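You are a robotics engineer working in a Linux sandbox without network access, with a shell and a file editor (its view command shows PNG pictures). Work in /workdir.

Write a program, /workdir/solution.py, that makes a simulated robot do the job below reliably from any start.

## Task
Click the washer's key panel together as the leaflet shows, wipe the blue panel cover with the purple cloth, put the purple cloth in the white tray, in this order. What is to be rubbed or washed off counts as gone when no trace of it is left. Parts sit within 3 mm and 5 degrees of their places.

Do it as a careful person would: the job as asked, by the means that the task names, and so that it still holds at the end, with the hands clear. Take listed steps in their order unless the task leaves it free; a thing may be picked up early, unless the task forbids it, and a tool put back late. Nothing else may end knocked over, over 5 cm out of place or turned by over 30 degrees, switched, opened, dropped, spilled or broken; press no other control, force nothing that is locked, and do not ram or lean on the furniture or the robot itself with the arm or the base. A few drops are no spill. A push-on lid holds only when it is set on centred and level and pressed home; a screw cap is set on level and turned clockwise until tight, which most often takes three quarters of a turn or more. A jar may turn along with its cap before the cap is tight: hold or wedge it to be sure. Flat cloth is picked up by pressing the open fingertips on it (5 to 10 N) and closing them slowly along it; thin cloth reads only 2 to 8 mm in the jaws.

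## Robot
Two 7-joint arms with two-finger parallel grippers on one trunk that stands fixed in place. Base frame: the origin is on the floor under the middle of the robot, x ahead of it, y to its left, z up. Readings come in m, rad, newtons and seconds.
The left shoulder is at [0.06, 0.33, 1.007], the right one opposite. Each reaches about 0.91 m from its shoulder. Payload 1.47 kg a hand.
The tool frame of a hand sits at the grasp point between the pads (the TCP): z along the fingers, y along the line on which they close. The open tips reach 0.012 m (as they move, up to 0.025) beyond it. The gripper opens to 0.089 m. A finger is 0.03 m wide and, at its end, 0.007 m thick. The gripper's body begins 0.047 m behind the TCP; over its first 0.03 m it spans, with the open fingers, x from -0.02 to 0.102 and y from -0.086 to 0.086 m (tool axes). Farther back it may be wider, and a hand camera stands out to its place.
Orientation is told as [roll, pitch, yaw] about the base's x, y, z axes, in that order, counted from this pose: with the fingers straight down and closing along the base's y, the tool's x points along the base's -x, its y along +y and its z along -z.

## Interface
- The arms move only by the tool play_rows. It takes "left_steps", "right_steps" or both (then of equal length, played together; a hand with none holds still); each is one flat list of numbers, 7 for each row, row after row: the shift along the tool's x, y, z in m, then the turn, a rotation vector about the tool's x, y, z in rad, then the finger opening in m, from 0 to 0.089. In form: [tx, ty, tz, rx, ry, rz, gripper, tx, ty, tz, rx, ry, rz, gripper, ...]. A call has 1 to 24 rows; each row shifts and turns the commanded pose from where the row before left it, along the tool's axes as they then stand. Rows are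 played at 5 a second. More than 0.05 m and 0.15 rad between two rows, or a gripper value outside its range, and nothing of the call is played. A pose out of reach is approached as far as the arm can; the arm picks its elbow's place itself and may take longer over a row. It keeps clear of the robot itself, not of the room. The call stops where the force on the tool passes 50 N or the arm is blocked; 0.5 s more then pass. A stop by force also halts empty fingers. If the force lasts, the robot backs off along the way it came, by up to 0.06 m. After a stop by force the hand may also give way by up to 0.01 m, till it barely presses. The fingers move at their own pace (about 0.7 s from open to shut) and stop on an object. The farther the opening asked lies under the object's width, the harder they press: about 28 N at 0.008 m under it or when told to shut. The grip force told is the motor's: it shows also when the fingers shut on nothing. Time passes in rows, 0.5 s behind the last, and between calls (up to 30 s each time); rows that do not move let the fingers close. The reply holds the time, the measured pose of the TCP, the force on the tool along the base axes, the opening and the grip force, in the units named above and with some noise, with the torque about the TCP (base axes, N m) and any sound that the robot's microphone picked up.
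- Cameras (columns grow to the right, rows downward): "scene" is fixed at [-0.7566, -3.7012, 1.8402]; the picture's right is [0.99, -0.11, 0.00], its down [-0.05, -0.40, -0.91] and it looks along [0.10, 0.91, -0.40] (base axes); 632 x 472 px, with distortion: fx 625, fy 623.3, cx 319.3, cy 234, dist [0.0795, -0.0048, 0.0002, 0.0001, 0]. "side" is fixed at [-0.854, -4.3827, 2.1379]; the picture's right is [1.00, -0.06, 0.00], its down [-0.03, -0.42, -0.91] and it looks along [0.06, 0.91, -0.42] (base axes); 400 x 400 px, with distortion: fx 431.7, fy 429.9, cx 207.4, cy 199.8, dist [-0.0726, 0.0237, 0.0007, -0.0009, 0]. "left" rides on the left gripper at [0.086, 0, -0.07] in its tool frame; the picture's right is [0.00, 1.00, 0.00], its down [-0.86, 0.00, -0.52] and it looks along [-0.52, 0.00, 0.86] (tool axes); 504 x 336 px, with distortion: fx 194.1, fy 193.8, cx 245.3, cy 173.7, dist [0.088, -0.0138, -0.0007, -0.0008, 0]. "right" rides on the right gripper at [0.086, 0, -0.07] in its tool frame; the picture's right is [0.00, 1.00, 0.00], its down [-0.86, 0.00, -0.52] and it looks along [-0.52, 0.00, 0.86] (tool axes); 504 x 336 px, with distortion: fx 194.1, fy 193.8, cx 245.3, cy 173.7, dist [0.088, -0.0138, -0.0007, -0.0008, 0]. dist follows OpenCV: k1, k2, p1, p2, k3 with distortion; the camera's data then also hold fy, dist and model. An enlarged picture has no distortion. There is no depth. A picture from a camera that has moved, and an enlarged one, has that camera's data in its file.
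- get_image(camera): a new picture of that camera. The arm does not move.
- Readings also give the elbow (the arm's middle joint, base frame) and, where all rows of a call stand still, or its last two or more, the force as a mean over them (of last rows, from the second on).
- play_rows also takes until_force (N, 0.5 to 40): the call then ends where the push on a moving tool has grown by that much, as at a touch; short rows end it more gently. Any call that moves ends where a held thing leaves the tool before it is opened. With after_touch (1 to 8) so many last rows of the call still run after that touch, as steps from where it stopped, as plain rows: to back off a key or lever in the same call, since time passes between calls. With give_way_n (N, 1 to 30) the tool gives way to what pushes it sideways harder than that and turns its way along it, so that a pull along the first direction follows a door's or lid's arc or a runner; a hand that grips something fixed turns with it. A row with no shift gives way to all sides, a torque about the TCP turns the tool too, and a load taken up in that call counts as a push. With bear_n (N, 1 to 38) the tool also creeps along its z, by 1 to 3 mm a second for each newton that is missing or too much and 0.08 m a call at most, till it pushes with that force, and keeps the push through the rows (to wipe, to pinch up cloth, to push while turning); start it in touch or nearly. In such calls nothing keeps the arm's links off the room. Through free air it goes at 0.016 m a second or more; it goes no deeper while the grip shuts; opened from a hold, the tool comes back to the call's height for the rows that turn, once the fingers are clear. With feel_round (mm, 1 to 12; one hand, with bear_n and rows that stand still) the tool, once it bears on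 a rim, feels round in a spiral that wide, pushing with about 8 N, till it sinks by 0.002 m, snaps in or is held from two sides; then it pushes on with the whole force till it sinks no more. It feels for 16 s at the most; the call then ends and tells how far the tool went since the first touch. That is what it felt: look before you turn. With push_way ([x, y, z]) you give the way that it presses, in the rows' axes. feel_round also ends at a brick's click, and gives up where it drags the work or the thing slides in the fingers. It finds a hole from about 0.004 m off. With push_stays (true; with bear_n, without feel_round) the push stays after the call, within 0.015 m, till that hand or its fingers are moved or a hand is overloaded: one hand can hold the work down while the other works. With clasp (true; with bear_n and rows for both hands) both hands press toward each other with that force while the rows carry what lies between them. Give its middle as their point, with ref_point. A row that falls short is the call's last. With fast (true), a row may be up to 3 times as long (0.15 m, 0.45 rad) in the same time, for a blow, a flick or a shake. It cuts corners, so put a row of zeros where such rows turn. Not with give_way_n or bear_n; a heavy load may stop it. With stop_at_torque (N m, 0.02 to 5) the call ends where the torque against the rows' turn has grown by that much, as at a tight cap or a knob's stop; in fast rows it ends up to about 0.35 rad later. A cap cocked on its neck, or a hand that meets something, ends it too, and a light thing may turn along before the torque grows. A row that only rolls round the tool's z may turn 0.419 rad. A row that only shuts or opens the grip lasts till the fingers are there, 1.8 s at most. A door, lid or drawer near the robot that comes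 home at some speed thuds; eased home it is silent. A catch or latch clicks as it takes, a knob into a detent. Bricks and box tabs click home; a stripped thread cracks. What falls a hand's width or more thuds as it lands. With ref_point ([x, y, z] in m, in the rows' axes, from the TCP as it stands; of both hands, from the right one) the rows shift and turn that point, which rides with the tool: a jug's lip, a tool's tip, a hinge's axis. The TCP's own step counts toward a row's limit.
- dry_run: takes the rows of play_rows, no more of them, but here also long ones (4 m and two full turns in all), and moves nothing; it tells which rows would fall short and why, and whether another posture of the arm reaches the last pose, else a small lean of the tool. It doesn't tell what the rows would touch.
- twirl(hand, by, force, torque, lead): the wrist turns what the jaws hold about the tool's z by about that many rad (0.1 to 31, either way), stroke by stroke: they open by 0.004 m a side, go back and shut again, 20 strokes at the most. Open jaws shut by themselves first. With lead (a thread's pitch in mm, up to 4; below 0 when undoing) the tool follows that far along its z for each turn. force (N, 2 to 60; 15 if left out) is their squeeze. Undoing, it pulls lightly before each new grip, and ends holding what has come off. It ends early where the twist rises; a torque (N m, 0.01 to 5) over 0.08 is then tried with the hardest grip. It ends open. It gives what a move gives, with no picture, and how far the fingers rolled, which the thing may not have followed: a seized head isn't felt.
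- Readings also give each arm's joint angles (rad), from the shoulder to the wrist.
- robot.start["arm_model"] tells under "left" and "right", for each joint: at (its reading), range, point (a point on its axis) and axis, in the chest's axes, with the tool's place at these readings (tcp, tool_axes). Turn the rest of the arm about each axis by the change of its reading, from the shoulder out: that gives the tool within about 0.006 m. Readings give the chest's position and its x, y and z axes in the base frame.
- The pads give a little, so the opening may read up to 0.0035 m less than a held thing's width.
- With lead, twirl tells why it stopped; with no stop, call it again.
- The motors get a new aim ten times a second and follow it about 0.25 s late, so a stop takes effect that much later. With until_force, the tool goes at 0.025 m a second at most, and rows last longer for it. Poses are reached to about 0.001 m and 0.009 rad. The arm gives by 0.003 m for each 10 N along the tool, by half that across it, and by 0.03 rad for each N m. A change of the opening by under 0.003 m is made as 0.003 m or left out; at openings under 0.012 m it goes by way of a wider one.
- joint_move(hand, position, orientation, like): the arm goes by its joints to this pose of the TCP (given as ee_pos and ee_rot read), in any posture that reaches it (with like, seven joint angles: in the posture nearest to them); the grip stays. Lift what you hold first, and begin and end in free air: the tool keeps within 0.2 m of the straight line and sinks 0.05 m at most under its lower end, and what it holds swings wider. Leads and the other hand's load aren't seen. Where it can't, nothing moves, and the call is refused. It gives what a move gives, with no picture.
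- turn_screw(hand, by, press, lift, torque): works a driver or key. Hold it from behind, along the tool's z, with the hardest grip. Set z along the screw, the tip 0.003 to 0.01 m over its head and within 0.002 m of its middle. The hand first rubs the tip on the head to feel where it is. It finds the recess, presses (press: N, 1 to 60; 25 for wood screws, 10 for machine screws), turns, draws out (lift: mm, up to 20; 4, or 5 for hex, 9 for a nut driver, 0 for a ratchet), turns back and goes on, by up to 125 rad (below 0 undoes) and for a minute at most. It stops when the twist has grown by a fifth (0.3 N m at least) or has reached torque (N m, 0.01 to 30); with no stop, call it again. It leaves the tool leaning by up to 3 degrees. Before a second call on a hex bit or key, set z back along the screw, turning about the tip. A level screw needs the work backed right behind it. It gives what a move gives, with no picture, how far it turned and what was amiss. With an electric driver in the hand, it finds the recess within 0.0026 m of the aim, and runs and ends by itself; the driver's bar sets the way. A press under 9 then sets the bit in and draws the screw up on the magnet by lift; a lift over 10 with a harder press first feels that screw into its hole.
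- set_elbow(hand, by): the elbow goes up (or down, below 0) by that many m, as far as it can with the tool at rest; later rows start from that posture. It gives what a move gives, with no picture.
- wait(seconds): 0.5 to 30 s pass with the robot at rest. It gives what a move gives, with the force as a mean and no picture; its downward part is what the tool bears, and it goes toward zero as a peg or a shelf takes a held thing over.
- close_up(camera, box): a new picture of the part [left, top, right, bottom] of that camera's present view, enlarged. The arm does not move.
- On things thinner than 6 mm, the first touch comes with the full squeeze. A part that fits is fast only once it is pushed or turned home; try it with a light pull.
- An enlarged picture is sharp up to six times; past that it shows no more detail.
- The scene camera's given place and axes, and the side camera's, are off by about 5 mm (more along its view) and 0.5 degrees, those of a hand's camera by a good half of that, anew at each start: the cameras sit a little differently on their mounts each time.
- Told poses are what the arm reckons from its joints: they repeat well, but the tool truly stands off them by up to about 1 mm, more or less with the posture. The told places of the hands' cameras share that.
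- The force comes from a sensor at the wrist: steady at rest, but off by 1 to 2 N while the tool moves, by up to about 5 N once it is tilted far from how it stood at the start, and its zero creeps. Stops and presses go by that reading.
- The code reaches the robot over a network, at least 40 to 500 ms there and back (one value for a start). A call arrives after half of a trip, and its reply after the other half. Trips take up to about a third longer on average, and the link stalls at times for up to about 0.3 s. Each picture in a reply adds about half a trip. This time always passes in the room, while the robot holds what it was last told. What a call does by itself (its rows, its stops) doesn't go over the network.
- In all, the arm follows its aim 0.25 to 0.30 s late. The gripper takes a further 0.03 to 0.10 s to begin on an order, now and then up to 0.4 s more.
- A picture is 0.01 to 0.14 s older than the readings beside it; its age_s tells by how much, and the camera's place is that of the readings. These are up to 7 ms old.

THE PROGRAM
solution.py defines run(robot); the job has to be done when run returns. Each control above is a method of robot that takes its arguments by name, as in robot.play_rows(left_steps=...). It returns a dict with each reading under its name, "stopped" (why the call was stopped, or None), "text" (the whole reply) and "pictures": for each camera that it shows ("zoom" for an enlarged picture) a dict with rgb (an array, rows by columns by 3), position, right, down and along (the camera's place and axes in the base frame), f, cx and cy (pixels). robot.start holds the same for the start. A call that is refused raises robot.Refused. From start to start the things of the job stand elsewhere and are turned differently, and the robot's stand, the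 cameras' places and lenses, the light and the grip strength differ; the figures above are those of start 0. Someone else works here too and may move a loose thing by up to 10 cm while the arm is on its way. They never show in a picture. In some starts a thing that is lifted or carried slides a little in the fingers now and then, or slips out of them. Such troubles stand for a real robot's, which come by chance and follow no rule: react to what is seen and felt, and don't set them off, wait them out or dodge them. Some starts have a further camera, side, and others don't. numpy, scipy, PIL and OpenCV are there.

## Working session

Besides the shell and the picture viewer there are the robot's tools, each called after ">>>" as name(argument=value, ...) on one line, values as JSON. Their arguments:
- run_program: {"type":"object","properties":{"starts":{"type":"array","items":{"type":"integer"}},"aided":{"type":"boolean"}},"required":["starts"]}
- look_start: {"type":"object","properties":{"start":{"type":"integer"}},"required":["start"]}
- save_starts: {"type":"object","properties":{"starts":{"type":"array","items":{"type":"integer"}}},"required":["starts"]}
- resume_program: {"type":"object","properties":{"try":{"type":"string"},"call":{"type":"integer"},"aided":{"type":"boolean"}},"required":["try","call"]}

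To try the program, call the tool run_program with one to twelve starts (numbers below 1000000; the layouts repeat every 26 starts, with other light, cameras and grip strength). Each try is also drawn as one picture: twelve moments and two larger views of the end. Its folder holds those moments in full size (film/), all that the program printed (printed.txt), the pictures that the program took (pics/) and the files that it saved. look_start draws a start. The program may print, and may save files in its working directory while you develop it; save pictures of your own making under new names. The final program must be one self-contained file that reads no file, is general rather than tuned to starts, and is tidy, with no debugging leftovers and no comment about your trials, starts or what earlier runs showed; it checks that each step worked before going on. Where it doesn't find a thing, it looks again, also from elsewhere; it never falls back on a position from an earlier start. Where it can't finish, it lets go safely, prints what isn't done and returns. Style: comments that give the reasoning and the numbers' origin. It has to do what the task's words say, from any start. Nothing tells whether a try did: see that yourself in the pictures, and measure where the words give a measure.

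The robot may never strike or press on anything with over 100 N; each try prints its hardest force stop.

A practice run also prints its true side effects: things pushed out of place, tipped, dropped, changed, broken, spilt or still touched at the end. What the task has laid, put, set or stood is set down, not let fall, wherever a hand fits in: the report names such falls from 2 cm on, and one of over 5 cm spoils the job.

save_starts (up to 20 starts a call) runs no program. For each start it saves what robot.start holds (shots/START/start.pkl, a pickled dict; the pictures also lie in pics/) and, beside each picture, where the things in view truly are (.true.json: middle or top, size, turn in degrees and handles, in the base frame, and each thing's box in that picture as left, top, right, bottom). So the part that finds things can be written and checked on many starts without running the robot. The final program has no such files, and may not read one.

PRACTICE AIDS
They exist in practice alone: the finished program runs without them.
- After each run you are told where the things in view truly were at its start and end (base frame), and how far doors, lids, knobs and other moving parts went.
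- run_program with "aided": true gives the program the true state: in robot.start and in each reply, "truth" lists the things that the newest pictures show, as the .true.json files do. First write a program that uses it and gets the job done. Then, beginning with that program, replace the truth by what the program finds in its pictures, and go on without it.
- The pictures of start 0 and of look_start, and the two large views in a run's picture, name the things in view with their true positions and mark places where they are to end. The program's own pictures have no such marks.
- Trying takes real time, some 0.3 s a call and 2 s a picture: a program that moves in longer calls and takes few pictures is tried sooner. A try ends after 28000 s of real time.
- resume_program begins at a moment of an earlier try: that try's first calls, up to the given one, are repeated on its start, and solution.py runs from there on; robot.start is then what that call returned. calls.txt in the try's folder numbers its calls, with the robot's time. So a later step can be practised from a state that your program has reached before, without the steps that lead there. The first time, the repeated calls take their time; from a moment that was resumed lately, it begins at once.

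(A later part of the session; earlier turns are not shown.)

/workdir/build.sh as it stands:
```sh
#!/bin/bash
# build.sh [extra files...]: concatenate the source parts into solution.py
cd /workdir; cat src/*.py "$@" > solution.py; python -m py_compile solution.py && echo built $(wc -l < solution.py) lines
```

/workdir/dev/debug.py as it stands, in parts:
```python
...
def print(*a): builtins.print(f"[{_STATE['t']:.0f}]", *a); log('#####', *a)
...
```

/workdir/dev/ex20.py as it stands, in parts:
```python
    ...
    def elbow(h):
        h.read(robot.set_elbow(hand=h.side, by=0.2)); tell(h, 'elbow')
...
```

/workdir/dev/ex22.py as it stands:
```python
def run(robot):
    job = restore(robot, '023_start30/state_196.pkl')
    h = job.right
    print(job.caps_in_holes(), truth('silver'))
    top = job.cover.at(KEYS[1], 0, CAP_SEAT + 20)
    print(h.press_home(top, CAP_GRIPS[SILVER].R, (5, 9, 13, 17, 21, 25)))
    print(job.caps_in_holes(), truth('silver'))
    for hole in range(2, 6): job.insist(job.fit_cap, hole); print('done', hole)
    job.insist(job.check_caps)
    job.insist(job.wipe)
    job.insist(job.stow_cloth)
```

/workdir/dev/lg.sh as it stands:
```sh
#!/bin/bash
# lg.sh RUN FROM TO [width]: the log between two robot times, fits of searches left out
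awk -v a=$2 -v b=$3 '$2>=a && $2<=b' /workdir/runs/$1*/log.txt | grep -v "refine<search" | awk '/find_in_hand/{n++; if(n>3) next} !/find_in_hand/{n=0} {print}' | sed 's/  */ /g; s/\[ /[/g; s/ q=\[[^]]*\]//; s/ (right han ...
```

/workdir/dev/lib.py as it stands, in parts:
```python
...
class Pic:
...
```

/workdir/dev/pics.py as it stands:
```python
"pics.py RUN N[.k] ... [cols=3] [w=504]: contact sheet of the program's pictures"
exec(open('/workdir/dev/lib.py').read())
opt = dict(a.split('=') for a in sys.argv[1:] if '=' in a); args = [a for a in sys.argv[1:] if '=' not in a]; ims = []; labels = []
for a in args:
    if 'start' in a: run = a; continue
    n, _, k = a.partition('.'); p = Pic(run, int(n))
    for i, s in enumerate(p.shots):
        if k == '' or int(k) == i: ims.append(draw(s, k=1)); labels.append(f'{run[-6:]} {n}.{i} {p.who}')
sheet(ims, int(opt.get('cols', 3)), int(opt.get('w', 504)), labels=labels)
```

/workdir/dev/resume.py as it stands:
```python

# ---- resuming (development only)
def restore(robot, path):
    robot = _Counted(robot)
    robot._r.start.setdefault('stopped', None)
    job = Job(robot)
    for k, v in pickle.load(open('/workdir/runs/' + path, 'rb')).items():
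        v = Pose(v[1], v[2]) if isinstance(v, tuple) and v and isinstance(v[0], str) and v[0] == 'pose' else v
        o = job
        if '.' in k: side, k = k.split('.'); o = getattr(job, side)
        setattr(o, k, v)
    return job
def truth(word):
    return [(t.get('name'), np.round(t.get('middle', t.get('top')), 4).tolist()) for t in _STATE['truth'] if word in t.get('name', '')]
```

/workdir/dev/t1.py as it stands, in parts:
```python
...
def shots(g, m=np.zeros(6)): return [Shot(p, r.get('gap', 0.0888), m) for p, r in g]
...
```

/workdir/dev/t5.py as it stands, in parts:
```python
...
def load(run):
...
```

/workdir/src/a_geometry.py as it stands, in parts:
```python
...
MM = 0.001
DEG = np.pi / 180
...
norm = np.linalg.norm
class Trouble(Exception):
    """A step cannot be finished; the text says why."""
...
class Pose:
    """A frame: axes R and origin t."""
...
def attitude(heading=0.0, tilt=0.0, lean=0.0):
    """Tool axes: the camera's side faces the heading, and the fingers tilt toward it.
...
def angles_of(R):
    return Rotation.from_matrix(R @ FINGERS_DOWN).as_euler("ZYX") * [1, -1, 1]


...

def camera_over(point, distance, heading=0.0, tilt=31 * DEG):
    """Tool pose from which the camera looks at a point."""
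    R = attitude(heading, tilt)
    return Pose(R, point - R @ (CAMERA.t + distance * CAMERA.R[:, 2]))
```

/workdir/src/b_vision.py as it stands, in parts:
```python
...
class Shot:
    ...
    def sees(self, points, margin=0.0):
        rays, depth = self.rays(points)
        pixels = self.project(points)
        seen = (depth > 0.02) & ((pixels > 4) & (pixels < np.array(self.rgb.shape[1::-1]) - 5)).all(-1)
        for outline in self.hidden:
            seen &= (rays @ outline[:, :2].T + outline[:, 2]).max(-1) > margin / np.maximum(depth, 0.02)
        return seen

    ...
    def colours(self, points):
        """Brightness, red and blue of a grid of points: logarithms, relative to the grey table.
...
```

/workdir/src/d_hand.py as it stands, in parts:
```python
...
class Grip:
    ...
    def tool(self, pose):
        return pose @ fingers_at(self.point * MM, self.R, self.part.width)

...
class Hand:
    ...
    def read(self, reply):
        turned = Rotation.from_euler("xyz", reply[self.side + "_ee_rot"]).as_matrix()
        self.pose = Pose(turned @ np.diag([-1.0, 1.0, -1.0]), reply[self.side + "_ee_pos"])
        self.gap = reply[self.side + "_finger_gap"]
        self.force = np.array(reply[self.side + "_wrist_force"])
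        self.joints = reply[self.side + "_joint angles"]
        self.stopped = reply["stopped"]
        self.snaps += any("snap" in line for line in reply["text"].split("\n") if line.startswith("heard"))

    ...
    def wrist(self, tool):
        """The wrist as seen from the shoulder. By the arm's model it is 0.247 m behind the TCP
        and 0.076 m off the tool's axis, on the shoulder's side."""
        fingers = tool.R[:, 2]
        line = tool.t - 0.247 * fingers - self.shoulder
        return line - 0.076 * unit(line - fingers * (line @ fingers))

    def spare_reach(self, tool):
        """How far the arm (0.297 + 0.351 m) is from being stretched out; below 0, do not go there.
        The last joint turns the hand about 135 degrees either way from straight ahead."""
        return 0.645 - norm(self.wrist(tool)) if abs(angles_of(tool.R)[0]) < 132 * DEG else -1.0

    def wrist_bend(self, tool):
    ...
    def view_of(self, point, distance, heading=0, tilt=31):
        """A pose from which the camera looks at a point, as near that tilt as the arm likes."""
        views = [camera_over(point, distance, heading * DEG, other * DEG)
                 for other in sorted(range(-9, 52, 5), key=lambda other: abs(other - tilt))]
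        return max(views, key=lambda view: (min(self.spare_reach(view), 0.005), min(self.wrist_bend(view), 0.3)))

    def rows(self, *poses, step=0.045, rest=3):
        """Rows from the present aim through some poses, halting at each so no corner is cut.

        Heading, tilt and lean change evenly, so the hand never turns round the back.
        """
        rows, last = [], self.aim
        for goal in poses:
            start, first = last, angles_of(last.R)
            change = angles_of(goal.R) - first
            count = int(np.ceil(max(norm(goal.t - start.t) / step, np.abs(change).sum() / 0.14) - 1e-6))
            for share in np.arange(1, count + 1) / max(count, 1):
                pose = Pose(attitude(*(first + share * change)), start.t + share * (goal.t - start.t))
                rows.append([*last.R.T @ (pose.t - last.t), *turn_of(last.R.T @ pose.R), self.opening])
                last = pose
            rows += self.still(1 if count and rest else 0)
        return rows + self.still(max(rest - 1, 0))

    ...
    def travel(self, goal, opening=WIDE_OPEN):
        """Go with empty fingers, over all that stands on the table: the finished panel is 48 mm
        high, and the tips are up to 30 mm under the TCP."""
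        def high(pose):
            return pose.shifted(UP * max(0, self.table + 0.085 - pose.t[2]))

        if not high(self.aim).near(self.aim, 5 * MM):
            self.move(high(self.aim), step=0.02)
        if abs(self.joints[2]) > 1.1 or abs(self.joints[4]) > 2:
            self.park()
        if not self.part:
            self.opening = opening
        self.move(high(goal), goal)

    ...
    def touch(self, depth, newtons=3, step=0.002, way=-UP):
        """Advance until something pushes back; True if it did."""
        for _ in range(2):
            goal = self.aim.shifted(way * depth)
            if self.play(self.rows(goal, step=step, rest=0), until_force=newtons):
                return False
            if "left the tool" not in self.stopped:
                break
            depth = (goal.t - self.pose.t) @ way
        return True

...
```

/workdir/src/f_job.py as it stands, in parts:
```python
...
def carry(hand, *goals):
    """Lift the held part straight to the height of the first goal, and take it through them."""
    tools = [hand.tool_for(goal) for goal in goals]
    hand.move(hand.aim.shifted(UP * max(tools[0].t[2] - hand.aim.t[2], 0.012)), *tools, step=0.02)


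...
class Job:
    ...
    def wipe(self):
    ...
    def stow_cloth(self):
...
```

>>> resume_program(try="runs/023_start30", call=225, aided=true)

```text
start 30: the program crashed; ended at 384 s after 3 calls; force stops 0; side effects: none; picture: runs/025_start30/film.png
truly, at the start (base frame, m): green circuit board middle [0.669, 0.061, 0.747], turned -91.0 degrees; black display block middle [0.744, -0.309, 0.746], turned -118.0 degrees; blue panel cover middle [0.592, 0.033, 0.747], turned -90.0 degrees; silver key cap middle [0.625, -0.264, 0.75], turned -147.0 degrees; silver key cap middle [0.649, -0.147, 0.75], turned 179.0 degrees; silver key cap middle [0.723, -0.192, 0.75], turned -179.0 degrees; silver key cap middle [0.649, -0.187, 0.75], turned 178.0 degrees; red key cap middle [0.568, -0.217, 0.75], turned -162.0 degrees; green key cap middle [0.769, -0.22, 0.75], turned 171.0 degrees; purple cloth middle [0.62, 0.382, 0.743], its own corners [[0.53, 0.426, 0.742], [0.531, 0.425, 0.745], [0.71, 0.421, 0.745], [0.709, 0.424, 0.742]], 56% lying open; panel tray top [0.86, 0.385, 0.744], turned -90.0 degrees; teal t-shirt middle [0.771, -0.689, 0.742], its own corners (two of the hem, then the upper outer ends) [[0.565, -0.887, 0.742], [0.518, -0.557, 0.742], [0.85, -0.424, 0.743], [0.92, -0.923, 0.743]], the middle of its top edge [0.972, -0.661, 0.742], 100% lying open
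truly, at the end (base frame, m): green circuit board middle [0.761, 0.051, 0.767], turned -90.0 degrees; black display block middle [0.761, 0.156, 0.769], turned -90.0 degrees; blue panel cover middle [0.761, 0.05, 0.772], turned -90.0 degrees; silver key cap middle [0.761, 0.01, 0.779], turned -116.0 degrees; silver key cap middle [0.761, 0.041, 0.778], turned -165.0 degrees; silver key cap middle [0.723, -0.192, 0.75], turned -179.0 degrees; silver key cap middle [0.649, -0.187, 0.75], turned 178.0 degrees; red key cap middle [0.568, -0.217, 0.75], turned -162.0 degrees; green key cap middle [0.769, -0.22, 0.75], turned 171.0 degrees; purple cloth middle [0.62, 0.382, 0.743], its own corners [[0.53, 0.426, 0.742], [0.531, 0.425, 0.745], [0.71, 0.421, 0.745], [0.709, 0.424, 0.742]], 56% lying open; panel tray top [0.86, 0.385, 0.744], turned -90.0 degrees; beige panel shell middle [0.761, 0.05, 0.764], turned -90.0 degrees; leaflet middle [1.006, 0.034, 0.873], turned -102.0 degrees; white tray middle [0.86, 0.385, 0.755], turned -90.0 degrees
Traceback (most recent call last):
  File "solution.py", line 1416, in run
    print(job.caps_in_holes(), truth('silver'))
                               ~~~~~^^^^^^^^^^
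  File "solution.py", line 1412, in truth
    return [(t.get('name'), np.round(t.get('middle', t.get('top')), 4).tolist()) for t in _STATE['truth'] if word in t.get('name', '')]
                            ~~~~~~~~^^^^^^^^^^^^^^^^^^^^^^^^^^^^^^^^^^
TypeError: unsupported operand type(s) for *: 'NoneType' and 'float'
```

```bash
cd /workdir && f=$(ls shots/0/pics/*left*.true.json | head -1); python -c "
import json,sys
d=json.load(open('$f')); print(type(d)); print(json.dumps(d)[:1500])"; cat runs/025_start30/log.txt | cut -c1-150 | head -8
```

```text
<class 'dict'>
{"time_s": 0.0, "things": [{"name": "green circuit board", "centre": [0.65, 0.037, 0.747], "size": [0.36, 0.038, 0.015], "yaw": -90.0, "tilt": 0, "foot_top_z": [0.74, 0.755], "box": [94, 203, 249, 218]}, {"name": "black display block", "centre": [0.75, -0.282, 0.746], "size": [0.1, 0.028, 0.012], "yaw": -55.0, "tilt": 0, "foot_top_z": [0.74, 0.752], "box": [33, 230, 72, 256]}, {"name": "blue panel cover", "centre": [0.563, 0.092, 0.747], "size": [0.381, 0.057, 0.014], "yaw": -85.0, "tilt": 0, "foot_top_z": [0.74, 0.754], "box": [97, 160, 280, 201]}, {"name": "silver key cap", "centre": [0.556, -0.198, 0.75], "size": [0.02, 0.02, 0.02], "yaw": -162.0, "tilt": 0, "foot_top_z": [0.74, 0.76], "box": [39, 173, 57, 185]}, {"name": "silver key cap", "centre": [0.704, -0.192, 0.75], "size": [0.02, 0.02, 0.02], "yaw": -167.0, "tilt": 0, "foot_top_z": [0.74, 0.76], "box": [76, 224, 91, 236]}, {"name": "silver key cap", "centre": [0.62, -0.249, 0.75], "size": [0.02, 0.02, 0.02], "yaw": -166.0, "tilt": 0, "foot_top_z": [0.74, 0.76], "box": [29, 198, 47, 210]}, {"name": "silver key cap", "centre": [0.575, -0.248, 0.75], "size": [0.02, 0.02, 0.02], "yaw": -175.0, "tilt": 0, "foot_top_z": [0.74, 0.76], "box": [17, 181, 37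, 193]}, {"name": "red key cap", "centre": [0.644, -0.185, 0.75], "size": [0.02, 0.02, 0.02], "yaw": 168.0, "tilt": 0, "foot_top_z": [0.74, 0.76], "box": [67, 205, 83, 217]}, {"name": "green key cap", "centre": [0.645, -0.314, 0.75], "size": [0.02, 0.02, 0.02], "yaw": 165.0
   1  383.6 R travel<caps_in_holes n=5 p=[722.5 -39.  876.2] a=[ 0.3 31.2 -0.4] d=[0.2 0.4 0.2] gap=88.8 F=[ 0.4 -0.7  0.4] q=[ 0.5  0.7 -0.   1.5 -0.
   3  383.6 PIC 1 right caps_in_holes<run [(332, 504)]
   3  383.6    fit cover caps_in_holes<run [759.7  50.5 766.3] [  0.    0.1 -89.9] moved [0.  0.4 0. ] [0.  0.1 0. ] share 0.83 weak 0.50 n 1131
   3  383.6    fit other caps_in_holes<run [760.1  40.5 769.6] [ -0.   -0.  -89.9] moved [ 0.1  0.4 -1.7] [-0. -0.  0.] share 0.98 weak 0.98 n 60
   3  383.6 CAPCHECK 10 0.73 0.98 [0.1 0.4 0.3]
   3  383.6    fit other caps_in_holes<run [760.3  10.4 771.1] [ -0.   -0.  -89.9] moved [ 0.1  0.5 -0.2] [-0. -0.  0.] share 0.98 weak 0.98 n 60
   3  383.6 CAPCHECK 40 0.74 0.98 [0.1 0.5 1.8]
   3  383.6    fit other caps_in_holes<run [759.7 -20.7 770.8] [  0.    0.  -89.9] moved [ 1.2 -0.1 -0.6] [ 0.  0. -0.] share 1.00 weak 1.00 n 61
```

```bash
cd /workdir && python - <<'EOF'
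p='dev/resume.py'; s=open(p).read()
i=s.index('def truth')
s=s[:i]+'''def truth(word):
    return [(t.get('centre'), t.get('yaw'), t.get('tilt')) for t in _STATE['truth'] if word in t.get('name', '')]
'''
open(p,'w').write(s)
EOF
./build.sh dev/debug.py dev/resume.py dev/ex22.py
```

```text
built 1423 lines
```

>>> resume_program(try="runs/023_start30", call=225, aided=true)

```text
start 30: the program crashed; ended at 702 s after 195 calls; force stops 1, the hardest at 50 N; side effects: none; picture: runs/026_start30/film.png
truly, at the start (base frame, m): green circuit board middle [0.669, 0.061, 0.747], turned -91.0 degrees; black display block middle [0.744, -0.309, 0.746], turned -118.0 degrees; blue panel cover middle [0.592, 0.033, 0.747], turned -90.0 degrees; silver key cap middle [0.625, -0.264, 0.75], turned -147.0 degrees; silver key cap middle [0.649, -0.147, 0.75], turned 179.0 degrees; silver key cap middle [0.723, -0.192, 0.75], turned -179.0 degrees; silver key cap middle [0.649, -0.187, 0.75], turned 178.0 degrees; red key cap middle [0.568, -0.217, 0.75], turned -162.0 degrees; green key cap middle [0.769, -0.22, 0.75], turned 171.0 degrees; purple cloth middle [0.62, 0.382, 0.743], its own corners [[0.53, 0.426, 0.742], [0.531, 0.425, 0.745], [0.71, 0.421, 0.745], [0.709, 0.424, 0.742]], 56% lying open; panel tray top [0.86, 0.385, 0.744], turned -90.0 degrees; teal t-shirt middle [0.771, -0.689, 0.742], its own corners (two of the hem, then the upper outer ends) [[0.565, -0.887, 0.742], [0.518, -0.557, 0.742], [0.85, -0.424, 0.743], [0.92, -0.923, 0.743]], the middle of its top edge [0.972, -0.661, 0.742], 100% lying open
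truly, at the end (base frame, m): green circuit board middle [0.761, 0.051, 0.767], turned -90.0 degrees; black display block middle [0.761, 0.156, 0.769], turned -90.0 degrees; blue panel cover middle [0.76, 0.05, 0.772], turned -90.0 degrees; silver key cap middle [0.761, 0.01, 0.779], turned -116.0 degrees; silver key cap middle [0.761, 0.041, 0.778], turned -165.0 degrees; silver key cap middle [0.76, -0.019, 0.778], turned -167.0 degrees; silver key cap middle [0.76, -0.049, 0.778], turned -169.0 degrees; red key cap middle [0.76, -0.082, 0.778], turned -133.0 degrees; green key cap middle [0.76, -0.114, 0.778], turned 171.0 degrees; purple cloth middle [0.62, 0.382, 0.743], its own corners [[0.53, 0.426, 0.742], [0.531, 0.425, 0.745], [0.71, 0.421, 0.745], [0.709, 0.424, 0.742]], 56% lying open; panel tray top [0.86, 0.385, 0.744], turned -90.0 degrees; white tray middle [0.86, 0.385, 0.755], turned -90.0 degrees; beige panel shell middle [0.76, 0.05, 0.764], turned -90.0 degrees
58] done 4
[605] done 5
[623]   the left arm was stopped: stopped in row 10 (left hand): the force on the tool passed its limit at 50 N (the readings are from after the stop); the commanded pose is now the measured one: once more
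[634]   the left arm was stopped: stopped in row 10 (left hand): the arm was blocked; the commanded pose is now the measured one: once more
[644]   the left arm was stopped: stopped in row 10 (left hand): the arm was blocked; the commanded pose is now the measured one: once more
[658]   the left arm was stopped: stopped in row 13 (left hand): the arm was blocked; the commanded pose is now the measured one: once more
[668]   the left arm was stopped: stopped in row 10 (left hand): the arm was blocked (hand on something outside); the commanded pose is now the measured one: once more
[678]   the left arm was stopped: stopped in row 10 (left hand): the arm was blocked; the commanded pose is now the measured one: once more
[692]   the left arm was stopped: stopped in row 14 (left hand): the arm was blocked; the commanded pose is now the measured one: once more
Traceback (most recent call last):
  File "solution.py", line 1025, in insist
    return step(*args)
  File "solution.py", line 1281, in wipe
    self.take_cloth()
    ~~~~~~~~~~~~~~~^^
  File "solution.py", line 1255, in take_cloth
    hand.travel(hand.view_of(points.mean(0), 0.2, -60))
    ~~~~~~~~~~~^^^^^^^^^^^^^^^^^^^^^^^^^^^^^^^^^^^^^^^^
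  File "solution.py", line 646, in travel
    self.move(high(goal), goal)
    ~~~~~~~~~^^^^^^^^^^^^^^^^^^
  File "solution.py", line 619, in move
    raise Trouble(f"the {self.side} arm was stopped: {self.stopped}")
<run_path>.Trouble: the left arm was stopped: stopped in row 10 (left hand): the arm was blocked; the commanded pose is now the measured one

During handling of the above exception, another exception occurred:

Traceback (most recent call last):
  File "solution.py", line 1422, in run
    job.insist(job.wipe)
    ~~~~~~~~~~^^^^^^^^^^
  File "solution.py", line 1391, in _insist
    r = _insist0(self, step, *a)
  File "solution.py", line 1030, in insist
    raise Trouble(trouble)
<run_path>.Trouble: the left arm was stopped: stopped in row 10 (left hand): the arm was blocked; the commanded pose is now the measured one
```

```bash
cd /workdir && head -12 runs/026_start30/printed.txt | cut -c1-250; dev/lg.sh 026_start30 384 402 150 | grep -v "fit other caps\|CAPCHECK [17][0-9]\|CAPCHECK 1[0-9][0-9]"; echo ....; grep -h "snap" runs/026_start30/log.txt | sed 's/  */ /g; s/\[ /[/g; s/ q=\[[^]]*\]//' | cut -c1-170;  echo ...; awk '$2>=605 && $2<=635' runs/026_start30/log.txt | grep -v " fit \|CAPCH" | sed 's/  */ /g; s/\[ /[/g' | cut -c1-220
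```

```text
[384] [np.True_, np.True_, np.False_, np.False_, np.False_, np.False_] [([0.761, 0.01, 0.779], -116.0, 0), ([0.761, 0.041, 0.778], -165.0, 0), ([0.723, -0.192, 0.75], -179.0, 0), ([0.649, -0.187, 0.75], 178.0, 0)]
[408] True
[410] [np.True_, np.True_, np.False_, np.False_, np.False_, np.False_] [([0.761, 0.01, 0.779], -116.0, 0), ([0.761, 0.041, 0.778], -165.0, 0), ([0.723, -0.192, 0.75], -179.0, 0), ([0.649, -0.187, 0.75], 178.0, 0)]
[461] done 2
[512] done 3
[558] done 4
[605] done 5
[623]   the left arm was stopped: stopped in row 10 (left hand): the force on the tool passed its limit at 50 N (the readings are from after the stop); the commanded pose is now the measured one: once more
[634]   the left arm was stopped: stopped in row 10 (left hand): the arm was blocked; the commanded pose is now the measured one: once more
[644]   the left arm was stopped: stopped in row 10 (left hand): the arm was blocked; the commanded pose is now the measured one: once more
[658]   the left arm was stopped: stopped in row 13 (left hand): the arm was blocked; the commanded pose is now the measured one: once more
[668]   the left arm was stopped: stopped in row 10 (left hand): the arm was blocked (hand on something outside); the commanded pose is now the measured one: once more
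 4 386.2 R travel<press_home n=5 p=[763.6 10.5 828. ] a=[0.2 23.7 -0.1] d=[0. -0. -0.5] gap=0.0 F=[0.4 -0.5 0. ] e=-0.20
 5 387.2 R press_home<run n=1 p=[763.5 10.5 828.2] a=[0.2 23.7 -0.1] d=[-0.1 -0. -0.1] gap=0.0 F=[0.2 -0.6 0.2] e=-0.20
 6 390.8 R touch<press_home n=22 p=[763.7 10.8 816.5] a=[0.2 23.7 -0.1] d=[0. 0. 0.] gap=0.0 F=[0.6 -0.3 0.5] e=-0.20 stopped in row 14
 7 392.1 R press_home<run n=3 p=[763.7 10.8 816.6] a=[0.2 23.7 -0.1] d=[0. 0. 0.1] gap=0.0 F=[0.4 -0.3 0.3] e=-0.20
 8 393.9 R bear<press_home n=5 p=[763.5 10.8 816.2] a=[0.1 24. 0. ] d=[1.3 0.6 4.9] gap=0.0 F=[-0.2 -0.8 5. ] e=-0.20
 9 395.7 R bear<press_home n=5 p=[763.2 10.7 816.2] a=[0.1 24.4 0.2] d=[2.7 1.3 9.6] gap=0.0 F=[1.8 -0.1 8.7] e=-0.20
 10 397.5 R bear<press_home n=5 p=[763.2 10.7 816.1] a=[0.1 24.5 0.3] d=[3.1 1.7 13.7] gap=0.0 F=[-0.5 -1.2 12.7] e=-0.20
 11 399.3 R bear<press_home n=5 p=[762.9 10.4 816.1] a=[0. 24.9 0.5] d=[4.7 2.5 18.9] gap=0.0 F=[0.3 -0.8 16.3] e=-0.20
 12 401.1 R bear<press_home n=5 p=[762.6 10.3 816. ] a=[-0.1 25.4 0.8] d=[5.9 3.4 24.1] gap=0.0 F=[2.2 0.1 20.5] e=-0.21
....
 48 457.0 R bear<press_home n=5 p=[761.6 -19.9 815. ] a=[-0.3 25. 0.3] d=[3.9 1.3 13.6] gap=0.0 F=[2.3 0.1 12.1] e=-0.22 heard: snap
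 80 507.9 R bear<press_home n=6 p=[763.3 -49.2 815. ] a=[-0.3 24.9 0.3] d=[4. 0.4 13.2] gap=0.0 F=[1.1 0.2 11.5] e=-0.23 heard: snap
 109 554.5 R bear<press_home n=5 p=[762.9 -82.3 815.1] a=[-0.1 25. 0.6] d=[3.3 1.6 12.5] gap=0.0 F=[1.8 0.8 12.1] e=-0.27 heard: snap
 138 600.8 R bear<press_home n=5 p=[762.7 -114.3 815.1] a=[-0.2 24.9 0.3] d=[3.2 0.7 12.5] gap=0.0 F=[1.4 -0.5 11.9] e=-0.27 heard: snap
...
 141 606.6 R travel<caps_in_holes n=6 p=[722.6 -38.9 875. ] a=[0.5 31.1 -0.5] d=[0.2 0.1 -0. ] gap=88.8 F=[0.5 -0.2 0.5] q=[0.4 0.7 0. 1.5 -0.5 0.5 0.8] e=-0.23
 143 606.6 PIC 21 right caps_in_holes<check_caps [(332, 504)]
 144 609.0 R park<check_caps n=4 p=[722.2 -38.8 900.5] a=[0.5 31.1 -0.5] d=[-0.3 0.1 -0.4] gap=88.8 F=[0.6 -0.2 0.4] q=[0.4 0.6 0. 1.5 -0.5 0.5 0.8] e=-0.24
 146 615.4 L travel<wipe n=19 p=[759.6 192.8 856.6] a=[-89.6 30.8 -0.3] d=[0.3 -0. 0.4] gap=88.8 F=[1. -1.4 -0.8] q=[-0.1 1. 0.4 0.9 0.2 1.2 -1.6] e=0.35
 148 615.4 PIC 22 left wipe<insist [(332, 504)]
 149 619.9 L travel<survey n=15 p=[582.9 80.7 955.8] a=[-0.2 31.2 -0.2] d=[-0.2 0.7 0.1] gap=88.8 F=[0.1 -0.2 -0.2] q=[0.7 0.1 -0.3 2.1 -0.5 0.5 0.9] e=0.28
 150 619.9 PIC 23 left survey<take_cloth []
 151 623.1 L travel<take_cloth n=11 p=[601.8 400.2 840.1] a=[-58.6 31. 0.6] d=[0. 0. 0.] gap=88.8 F=[1. -1.3 -0.5] q=[-0.3 0.4 -0. 2. 0.8 0.8 -1.9] e=0.37 the left wrist leant on something, up to 41 N stops so far: 1, th
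 151 623.1 ##### the left arm was stopped: stopped in row 10 (left hand): the force on the tool passed its limit at 50 N (the readings are from after the stop); the commanded pose is now the measured one: once more
 152 625.7 L travel<wipe n=9 p=[759.8 193.3 855.9] a=[-89.8 31.1 -0.2] d=[0.5 0.5 -0.3] gap=88.8 F=[1.2 -1.3 -0.8] q=[-0. 1. 0.1 0.9 0.5 1.2 -1.7] e=0.33 the left wrist leant on something, up to 9 N stops so far: 1, the 
 154 625.7 PIC 24 left wipe<insist [(332, 504)]
 155 630.3 L travel<survey n=15 p=[584. 80.3 955.7] a=[-0.2 31.1 0.1] d=[0.9 0.3 0. ] gap=88.8 F=[-0.1 -0.1 0. ] q=[1.1 0.1 -0.6 2.1 -0.4 0.4 0.8] e=0.27 stops so far: 1, the hardest at 50 N
 156 630.3 PIC 25 left survey<take_cloth []
 157 633.5 L travel<take_cloth n=11 p=[600.6 400.4 840.1] a=[-58.7 30.8 0.3] d=[0. 0. 0.] gap=88.8 F=[0.6 -0.8 -0.8] q=[-0.1 0.4 -0.3 2. 0.9 0.8 -2. ] e=0.35 the left wrist leant on something, up to 99 N stops so far: 2,
 157 633.5 ##### the left arm was stopped: stopped in row 10 (left hand): the arm was blocked; the commanded pose is now the measured one: once more
```

```bash
cd /workdir && awk '$2>=620 && $2<=705' runs/026_start30/log.txt | grep "leant\|stopped in" | grep -v "#####" | sed 's/  */ /g; s/\[ /[/g' | cut -c1-330 | head -8; python dev/pics.py 026_start30 22.0 22.1 23 023_start31 32 cols=2 w=600; ls runs/026_start30/film
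```

```text
 151 623.1 L travel<take_cloth n=11 p=[601.8 400.2 840.1] a=[-58.6 31. 0.6] d=[0. 0. 0.] gap=88.8 F=[1. -1.3 -0.5] q=[-0.3 0.4 -0. 2. 0.8 0.8 -1.9] e=0.37 the left wrist leant on something, up to 41 N stops so far: 1, the hardest at 50 N stopped in row 10 (left hand): the force on the tool passed its limit at 50 N (the readings 
 152 625.7 L travel<wipe n=9 p=[759.8 193.3 855.9] a=[-89.8 31.1 -0.2] d=[0.5 0.5 -0.3] gap=88.8 F=[1.2 -1.3 -0.8] q=[-0. 1. 0.1 0.9 0.5 1.2 -1.7] e=0.33 the left wrist leant on something, up to 9 N stops so far: 1, the hardest at 50 N
 157 633.5 L travel<take_cloth n=11 p=[600.6 400.4 840.1] a=[-58.7 30.8 0.3] d=[0. 0. 0.] gap=88.8 F=[0.6 -0.8 -0.8] q=[-0.1 0.4 -0.3 2. 0.9 0.8 -2. ] e=0.35 the left wrist leant on something, up to 99 N stops so far: 2, the hardest at 50 N stopped in row 10 (left hand): the arm was blocked; the commanded pose is now the measure
 158 636.1 L travel<wipe n=9 p=[761. 194.2 855.4] a=[-89.8 30.8 0.1] d=[1.7 1.4 -0.8] gap=88.8 F=[1.2 -1.3 -0.9] q=[0.1 1. -0.1 0.9 0.6 1.3 -1.7] e=0.32 the left wrist leant on something, up to 15 N stops so far: 2, the hardest at 50 N
 163 643.8 L travel<take_cloth n=11 p=[602.2 398.8 839.7] a=[-58.9 31.2 0. ] d=[0. 0. 0.] gap=88.8 F=[1.4 -1. -0.4] q=[0.1 0.4 -0.5 2. 1. 0.9 -2. ] e=0.33 the left wrist leant on something, up to 17 N stops so far: 3, the hardest at 50 N stopped in row 10 (left hand): the arm was blocked; the commanded pose is now the measured o
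 164 646.4 L travel<wipe n=9 p=[761.3 195.3 855.6] a=[-89.8 30.7 0.2] d=[2. 2.5 -0.6] gap=88.8 F=[1.3 -1.5 -1.1] q=[0.1 1. -0.2 0.9 0.8 1.3 -1.8] e=0.30 the left wrist leant on something, up to 16 N stops so far: 3, the hardest at 50 N
 170 657.6 L travel<take_cloth n=15 p=[600. 407.1 841.3] a=[-56.8 28.9 -0.2] d=[0. 0. 0.] gap=88.8 F=[0.8 -1.2 -0.7] q=[-0.3 0.4 0.1 2. 0.7 0.7 -1.8] e=0.38 the left wrist leant on something, up to 45 N stops so far: 4, the hardest at 50 N stopped in row 13 (left hand): the arm was blocked; the commanded pose is now the measured
 171 660.2 L travel<wipe n=9 p=[759.2 193.6 855.9] a=[-89.9 30.7 0.1] d=[-0.1 0.8 -0.3] gap=88.8 F=[0.8 -1.4 -0.8] q=[-0.1 1. 0.2 0.9 0.4 1.2 -1.7] e=0.34 the left wrist leant on something, up to 4 N stops so far: 4, the hardest at 50 N
00_380s.png
01_401s.png
02_422s.png
03_445s.png
04_470s.png
05_495s.png
06_551s.png
07_582s.png
08_615s.png
09_651s.png
10_685s.png
11_702s.png
```

View /workdir/pics/a.png

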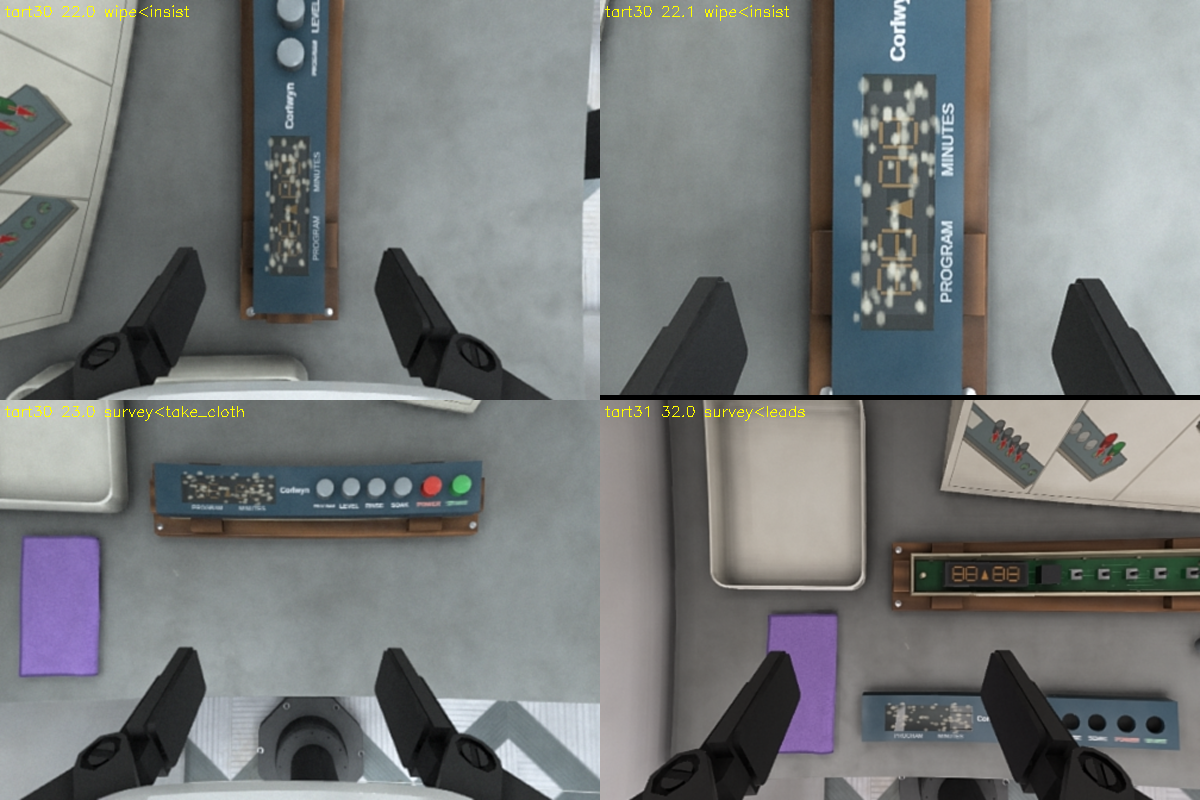

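```bash
cd /workdir && cat > dev/t11.py <<'EOF'
exec(open('/workdir/dev/lib.py').read())
p = Pic('023_start31', 32); s = p.shots[0]
for x in (0.6, 0.7, 0.8, 0.9):
    ys = np.arange(0.47, 0.62, 0.004); P = np.stack([x+0*ys, ys, 0.74+0*ys], -1)[None]
    c = s.colours(P)[0, :, 0]; print(x, s.sees(P[0]).all(), ys[np.argmax(np.diff(c))].round(3), ys[np.argmin(c)].round(3), c.round(2)[::2])
for t, a in (((601.8,400.2,840.1),(-58.6,31,0.6)), ((600,407.1,841.3),(-56.8,28.9,-0.2))):
    T = Pose(attitude(*np.array(a)*DEG), np.array(t)*MM)
    for b in (0.07, 0.12, 0.17, 0.247): print(b, T.t - b*T.R[:,2], end=' ')
    print()
st = pickle.load(open('/workdir/shots/0/start.pkl','rb')); m = st['arm_model']['left']
for k in m: print(k, np.round(m[k], 3).tolist())
EOF
python dev/t11.py; cat dev/kin.py | head -40
```

```text
0.6 False 0.542 0.538 [ 0.05  0.02  0.01 -0.02 -0.05 -0.08 -0.13 -0.19 -0.33 -0.5  -0.08  0.12  0.19  0.25  0.3   0.34  0.34  0.34  0.35]
0.7 False 0.542 0.538 [-0.11 -0.11 -0.12 -0.13 -0.15 -0.14 -0.19 -0.25 -0.32 -0.55 -0.1   0.1   0.19  0.23  0.26  0.3   0.31  0.32  0.32]
0.8 False 0.542 0.538 [ 0.06 -0.05  0.16  0.35 -0.32 -0.28 -0.31 -0.38 -0.44 -0.69 -0.21 -0.02  0.07  0.13  0.18  0.22  0.23  0.24  0.26]
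0.9 False 0.542 0.618 [-0.01 -0.07  0.18  0.27 -0.44 -0.39 -0.39 -0.44 -0.53 -0.66 -0.21 -0.04  0.05  0.11  0.17  0.21  0.22  0.23  0.25]
0.07 [0.58 0.43 0.9 ] 0.12 [0.57 0.45 0.94] 0.17 [0.55 0.47 0.99] 0.247 [0.53 0.51 1.05] 
0.07 [0.58 0.44 0.9 ] 0.12 [0.57 0.46 0.95] 0.17 [0.56 0.48 0.99] 0.247 [0.54 0.51 1.06] 
at [0.666, -0.369, -0.281, 2.195, -0.104, 1.303, -2.71]
range [[-3.054, 3.054], [-2.025, 2.059], [-3.054, 3.054], [-0.052, 3.159], [-3.054, 3.054], [-1.658, 3.107], [-3.054, 3.054]]
point [[0.06, 0.33, 0.0], [0.06, 0.33, 0.0], [-0.023, 0.395, 0.273], [0.023, 0.378, 0.292], [0.345, 0.238, 0.275], [0.345, 0.238, 0.275], [0.414, 0.207, 0.178]]
axis [[0.0, 0.0, -1.0], [0.618, 0.786, 0.0], [0.283, -0.223, -0.933], [0.39, 0.915, -0.1], [-0.876, 0.403, 0.264], [0.418, 0.909, 0.0], [-0.0, 0.0, 1.0]]
import numpy as np, pickle
from scipy.spatial.transform import Rotation as Rot
from scipy.optimize import least_squares
R0 = np.diag([-1.0, 1.0, -1.0])
def rot(roll=0., pitch=0., yaw=0.):
    return Rot.from_euler('xyz', [roll, pitch, yaw]).as_matrix() @ R0
class Kin:
    def __init__(s, start, side):
        m = start['arm_model'][side]
        s.at = np.array(m['at']); s.rng = np.array(m['range']); s.pt = np.array(m['point']) + np.array(start['chest position'])
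        s.ax = np.array(m['axis']); s.ax /= np.linalg.norm(s.ax, axis=1)[:, None]
        s.tcp = np.array(m['tcp']) + np.array(start['chest position']); s.R = np.array(m['tool_axes']).T
    def fk(s, q, pts=False):
        R = np.eye(3); t = np.zeros(3); P = []
        for i in range(7):
            P.append(R @ s.pt[i] + t)
            Ri = Rot.from_rotvec(s.ax[i]*(q[i]-s.at[i])).as_matrix()
            t = t + R @ (s.pt[i] - Ri @ s.pt[i]); R = R @ Ri
        if pts: return np.array(P)
        return R @ s.tcp + t, R @ s.R
    def wrist(s, p, R):
        "distance from shoulder to the wrist centre for the best / worst last joint"
        z = R[:, 2]; c = p - z*0.247
        d = c - s.pt[0]; dz = d @ z; dr = np.linalg.norm(d - dz*z)
        return np.hypot(dz, dr-0.076)
if __name__ == '__main__':
    st = pickle.load(open('shots/0/start.pkl', 'rb'))
    for side in ('left', 'right'):
        k = Kin(st, side)
        print(side, np.linalg.norm(k.pt[3]-k.pt[1]), np.linalg.norm(k.pt[4]-k.pt[3]), k.pt[6]-k.pt[5], k.tcp-k.pt[6])
    L, R = Kin(st, 'left'), Kin(st, 'right')
    print(R.fk([0.553, 1.08, 0.084, 0.471, -0.161, 1.464, -2.548]), R.wrist(np.array([0.6842, 0.0505, 0.9492]), rot(0,-0.152,0)))
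    for name, k, sg in (('L', L, 1), ('R', R, -1)):
      for y in (0.23, 0.15, 0.1, 0.05, 0.02, -0.02, -0.06, -0.1, -0.13):
        for z in (0.78, 0.83):
            p = np.array([0.76, y, z])
            print(name, y, z, 'pitch', [round(k.wrist(p, rot(0, -np.radians(a), 0)), 3) for a in (0, 5, 10, 15, 20, 25, 30)], 'roll', [round(k.wrist(p, rot(-sg*np.radians(a), 0, 0)), 3) for a in (10, 20, 30, 40, 50)])Traceback (most recent call last):
  File "/workdir/dev/t11.py", line 11, in <module>
    for k in m: print(k, np.round(m[k], 3).tolist())
                         ~~~~~~~~^^^^^^^^^
    return _wrapfunc(a, 'round', decimals=decimals, out=out)
    return _wrapit(obj, method, *args, **kwds)
    result = getattr(arr, method)(*args, **kwds)
numpy._core._exceptions._UFuncOutputCastingError: Cannot cast ufunc 'multiply' output from dtype('float64') to dtype('bool') with casting rule 'same_kind'
```

View /workdir/runs/026_start30/film/09_651s.png

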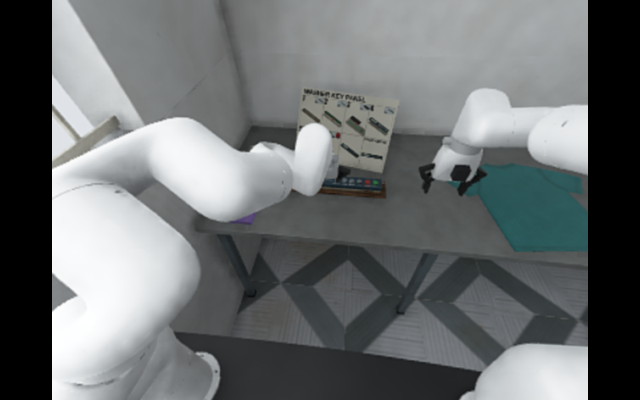

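```bash
cd /workdir && python - <<'EOF'
import json,glob,numpy as np
seen={}
for s in range(26):
    for f in glob.glob(f'shots/{s}/pics/*.true.json'):
        for t in json.load(open(f))['things']:
            if t['name'] in('leaflet',) : seen[s]=t
            seen.setdefault('names',set()).add(t['name'])
print(seen.pop('names'))
for s,t in list(seen.items())[:26]: print(s,{k:v for k,v in t.items() if k not in('box','name')})
EOF
grep -o "leaflet middle[^;]*" -rh runs/*/printed.txt 2>/dev/null | head -2; tail -3 runs/026_start30/calls.txt | cut -c1-200; grep -n "" runs/026_start30/calls.txt | sed -n '366,374p' | cut -c1-120; ls runs/026_start30/*.pkl
```

```text
{'silver key cap', 'black display block', 'purple cloth', 'panel tray', 'green key cap', 'green circuit board', 'white tray', 'teal t-shirt', 'beige panel shell', 'blue panel cover', 'red key cap'}
418 699.1 s play_rows
419 699.4 s get_image
420 702.3 s play_rows
366:366 606.6 s play_rows
367:367 606.9 s get_image
368:368 607.2 s close_up
369:369 609.0 s play_rows
370:370 610.8 s joint_move
371:371 615.4 s play_rows
372:372 615.6 s get_image
373:373 616.0 s close_up
374:374 619.9 s play_rows
runs/026_start30/state_111.pkl
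runs/026_start30/state_140.pkl
runs/026_start30/state_145.pkl
runs/026_start30/state_50.pkl
runs/026_start30/state_82.pkl
```

```bash
cd /workdir && python - <<'EOF'
p='src/a_geometry.py'; s=open(p).read()
s=s.replace('''def camera_over(''','''# Balls (x, y, z, radius) round the fingers, the gripper's body, the camera and the wrist.
BULK = np.array([(0, y, z, 0.03) for y, z in ((0.035, 0), (-0.035, 0), (0.06, -0.06), (-0.06, -0.06))]
                + [(0.08, 0, -0.075, 0.035), (0, 0, -0.247, 0.05)])
WORKSPACE = 0.535   # how far to the side the hand may go: on the left the table ends at a wall


def side_room(tool):
    return WORKSPACE - (abs(tool.carry(BULK[:, :3])[:, 1]) + BULK[:, 3]).max()


def camera_over(''')
open(p,'w').write(s)
p='src/d_hand.py'; s=open(p).read()
s=s.replace('''        """How far the arm (0.297 + 0.351 m) is from being stretched out; below 0, do not go there.
        The last joint turns the hand about 135 degrees either way from straight ahead."""
        return 0.645 - norm(self.wrist(tool)) if abs(angles_of(tool.R)[0]) < 132 * DEG else -1.0
''','''        """How far the arm (0.297 + 0.351 m) is from being stretched out, or the hand from the wall;
        below 0, do not go there. The last joint turns about 135 degrees either way from ahead."""
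        if abs(angles_of(tool.R)[0]) > 132 * DEG:
            return -1.0
        return min(0.645 - norm(self.wrist(tool)), side_room(tool) if self.side == "left" else 1)
''')
s=s.replace('''start.t + share * (goal.t - start.t))
''','''start.t + share * (goal.t - start.t))
                if self.side == "left" and side_room(pose) < min(side_room(last), -0.01):
                    raise Trouble("the left hand would come too near the wall")
''')
s=s.replace("""        if abs(self.joints[2]) > 1.1 or abs(self.joints[4]) > 2:""","""        if abs(self.joints[2]) > 1.1 or abs(self.joints[4]) > 2 or abs(self.elbow[1]) > 0.44:""")
s=s.replace("""        self.joints = reply[self.side + "_joint angles"]
""","""        self.joints, self.elbow = reply[self.side + "_joint angles"], reply[self.side + "_elbow"]
""")
open(p,'w').write(s)
p='src/a_geometry.py'; s=open(p).read()
s=s.replace("WORKSPACE = 0.535   # how far to the side the hand may go: on the left the table ends at a wall","WORKSPACE = 0.53    # how far to the left the hand may go: there the table ends at a wall")
s=s.replace("(abs(tool.carry(BULK[:, :3])[:, 1]) + BULK[:, 3]).max()","(tool.carry(BULK[:, :3])[:, 1] + BULK[:, 3]).max()")
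open(p,'w').write(s)
p='src/d_hand.py'; s=open(p).read()
s=s.replace('''side_room(tool) if self.side == "left" else 1)''','side_room(tool))').replace('''if self.side == "left" and side_room(pose)''','if side_room(pose)')
open(p,'w').write(s)
p='src/f_job.py'; s=open(p).read()
s=s.replace("hand.view_of(points.mean(0), 0.2, -60)","hand.view_of(points.mean(0) * [1, 0.9, 1], 0.25)")
s=s.replace("        for _ in range(2):\n            hand.travel(hand.view_of(points","        for _ in range(1):\n            hand.travel(hand.view_of(points")
open(p,'w').write(s)
EOF
cat > dev/ex23.py <<'EOF'
def run(robot):
    job = restore(robot, '026_start30/state_145.pkl')
    job.wipe()
    job.stow_cloth()
EOF
./build.sh dev/debug.py dev/resume.py dev/ex23.py
```

```text
built 1430 lines
```

>>> resume_program(try="runs/026_start30", call=370, aided=true)

```text
start 30: the program ran to its end; ended at 737 s after 44 calls; force stops 0; side effects: none; picture: runs/027_start30/film.png
truly, at the start (base frame, m): green circuit board middle [0.669, 0.061, 0.747], turned -91.0 degrees; black display block middle [0.744, -0.309, 0.746], turned -118.0 degrees; blue panel cover middle [0.592, 0.033, 0.747], turned -90.0 degrees; silver key cap middle [0.625, -0.264, 0.75], turned -147.0 degrees; silver key cap middle [0.649, -0.147, 0.75], turned 179.0 degrees; silver key cap middle [0.723, -0.192, 0.75], turned -179.0 degrees; silver key cap middle [0.649, -0.187, 0.75], turned 178.0 degrees; red key cap middle [0.568, -0.217, 0.75], turned -162.0 degrees; green key cap middle [0.769, -0.22, 0.75], turned 171.0 degrees; purple cloth middle [0.62, 0.382, 0.743], its own corners [[0.53, 0.426, 0.742], [0.531, 0.425, 0.745], [0.71, 0.421, 0.745], [0.709, 0.424, 0.742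]], 56% lying open; panel tray top [0.86, 0.385, 0.744], turned -90.0 degrees; teal t-shirt middle [0.771, -0.689, 0.742], its own corners (two of the hem, then the upper outer ends) [[0.565, -0.887, 0.742], [0.518, -0.557, 0.742], [0.85, -0.424, 0.743], [0.92, -0.923, 0.743]], the middle of its top edge [0.972, -0.661, 0.742], 100% lying open
truly, at the end (base frame, m): green circuit board middle [0.761, 0.05, 0.767], turned -90.0 degrees; black display block middle [0.761, 0.155, 0.769], turned -90.0 degrees; blue panel cover middle [0.76, 0.049, 0.772], turned -90.0 degrees; silver key cap middle [0.761, 0.009, 0.779], turned -116.0 degrees; silver key cap middle [0.761, 0.04, 0.778], turned -165.0 degrees; silver key cap middle [0.76, -0.02, 0.778], turned -167.0 degrees; silver key cap middle [0.76, -0.05, 0.778], turned -169.0 degrees; red key cap middle [0.76, -0.083, 0.778], turned -133.0 degrees; green key cap middle [0.76, -0.115, 0.778], turned 170.0 degrees; purple cloth middle [0.877, 0.372, 0.759], its own corners [[0.864, 0.39, 0.745], [0.862, 0.391, 0.749], [0.853, 0.431, 0.747], [0.863, 0.429, 0.749]], 29% lying open; panel tray top [0.86, 0.385, 0.744], turned -90.0 degrees; beige panel shell middle [0.76, 0.049, 0.764], turned -90.0 degrees; white tray middle [0.86, 0.385, 0.755], turned -90.0 degrees
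```

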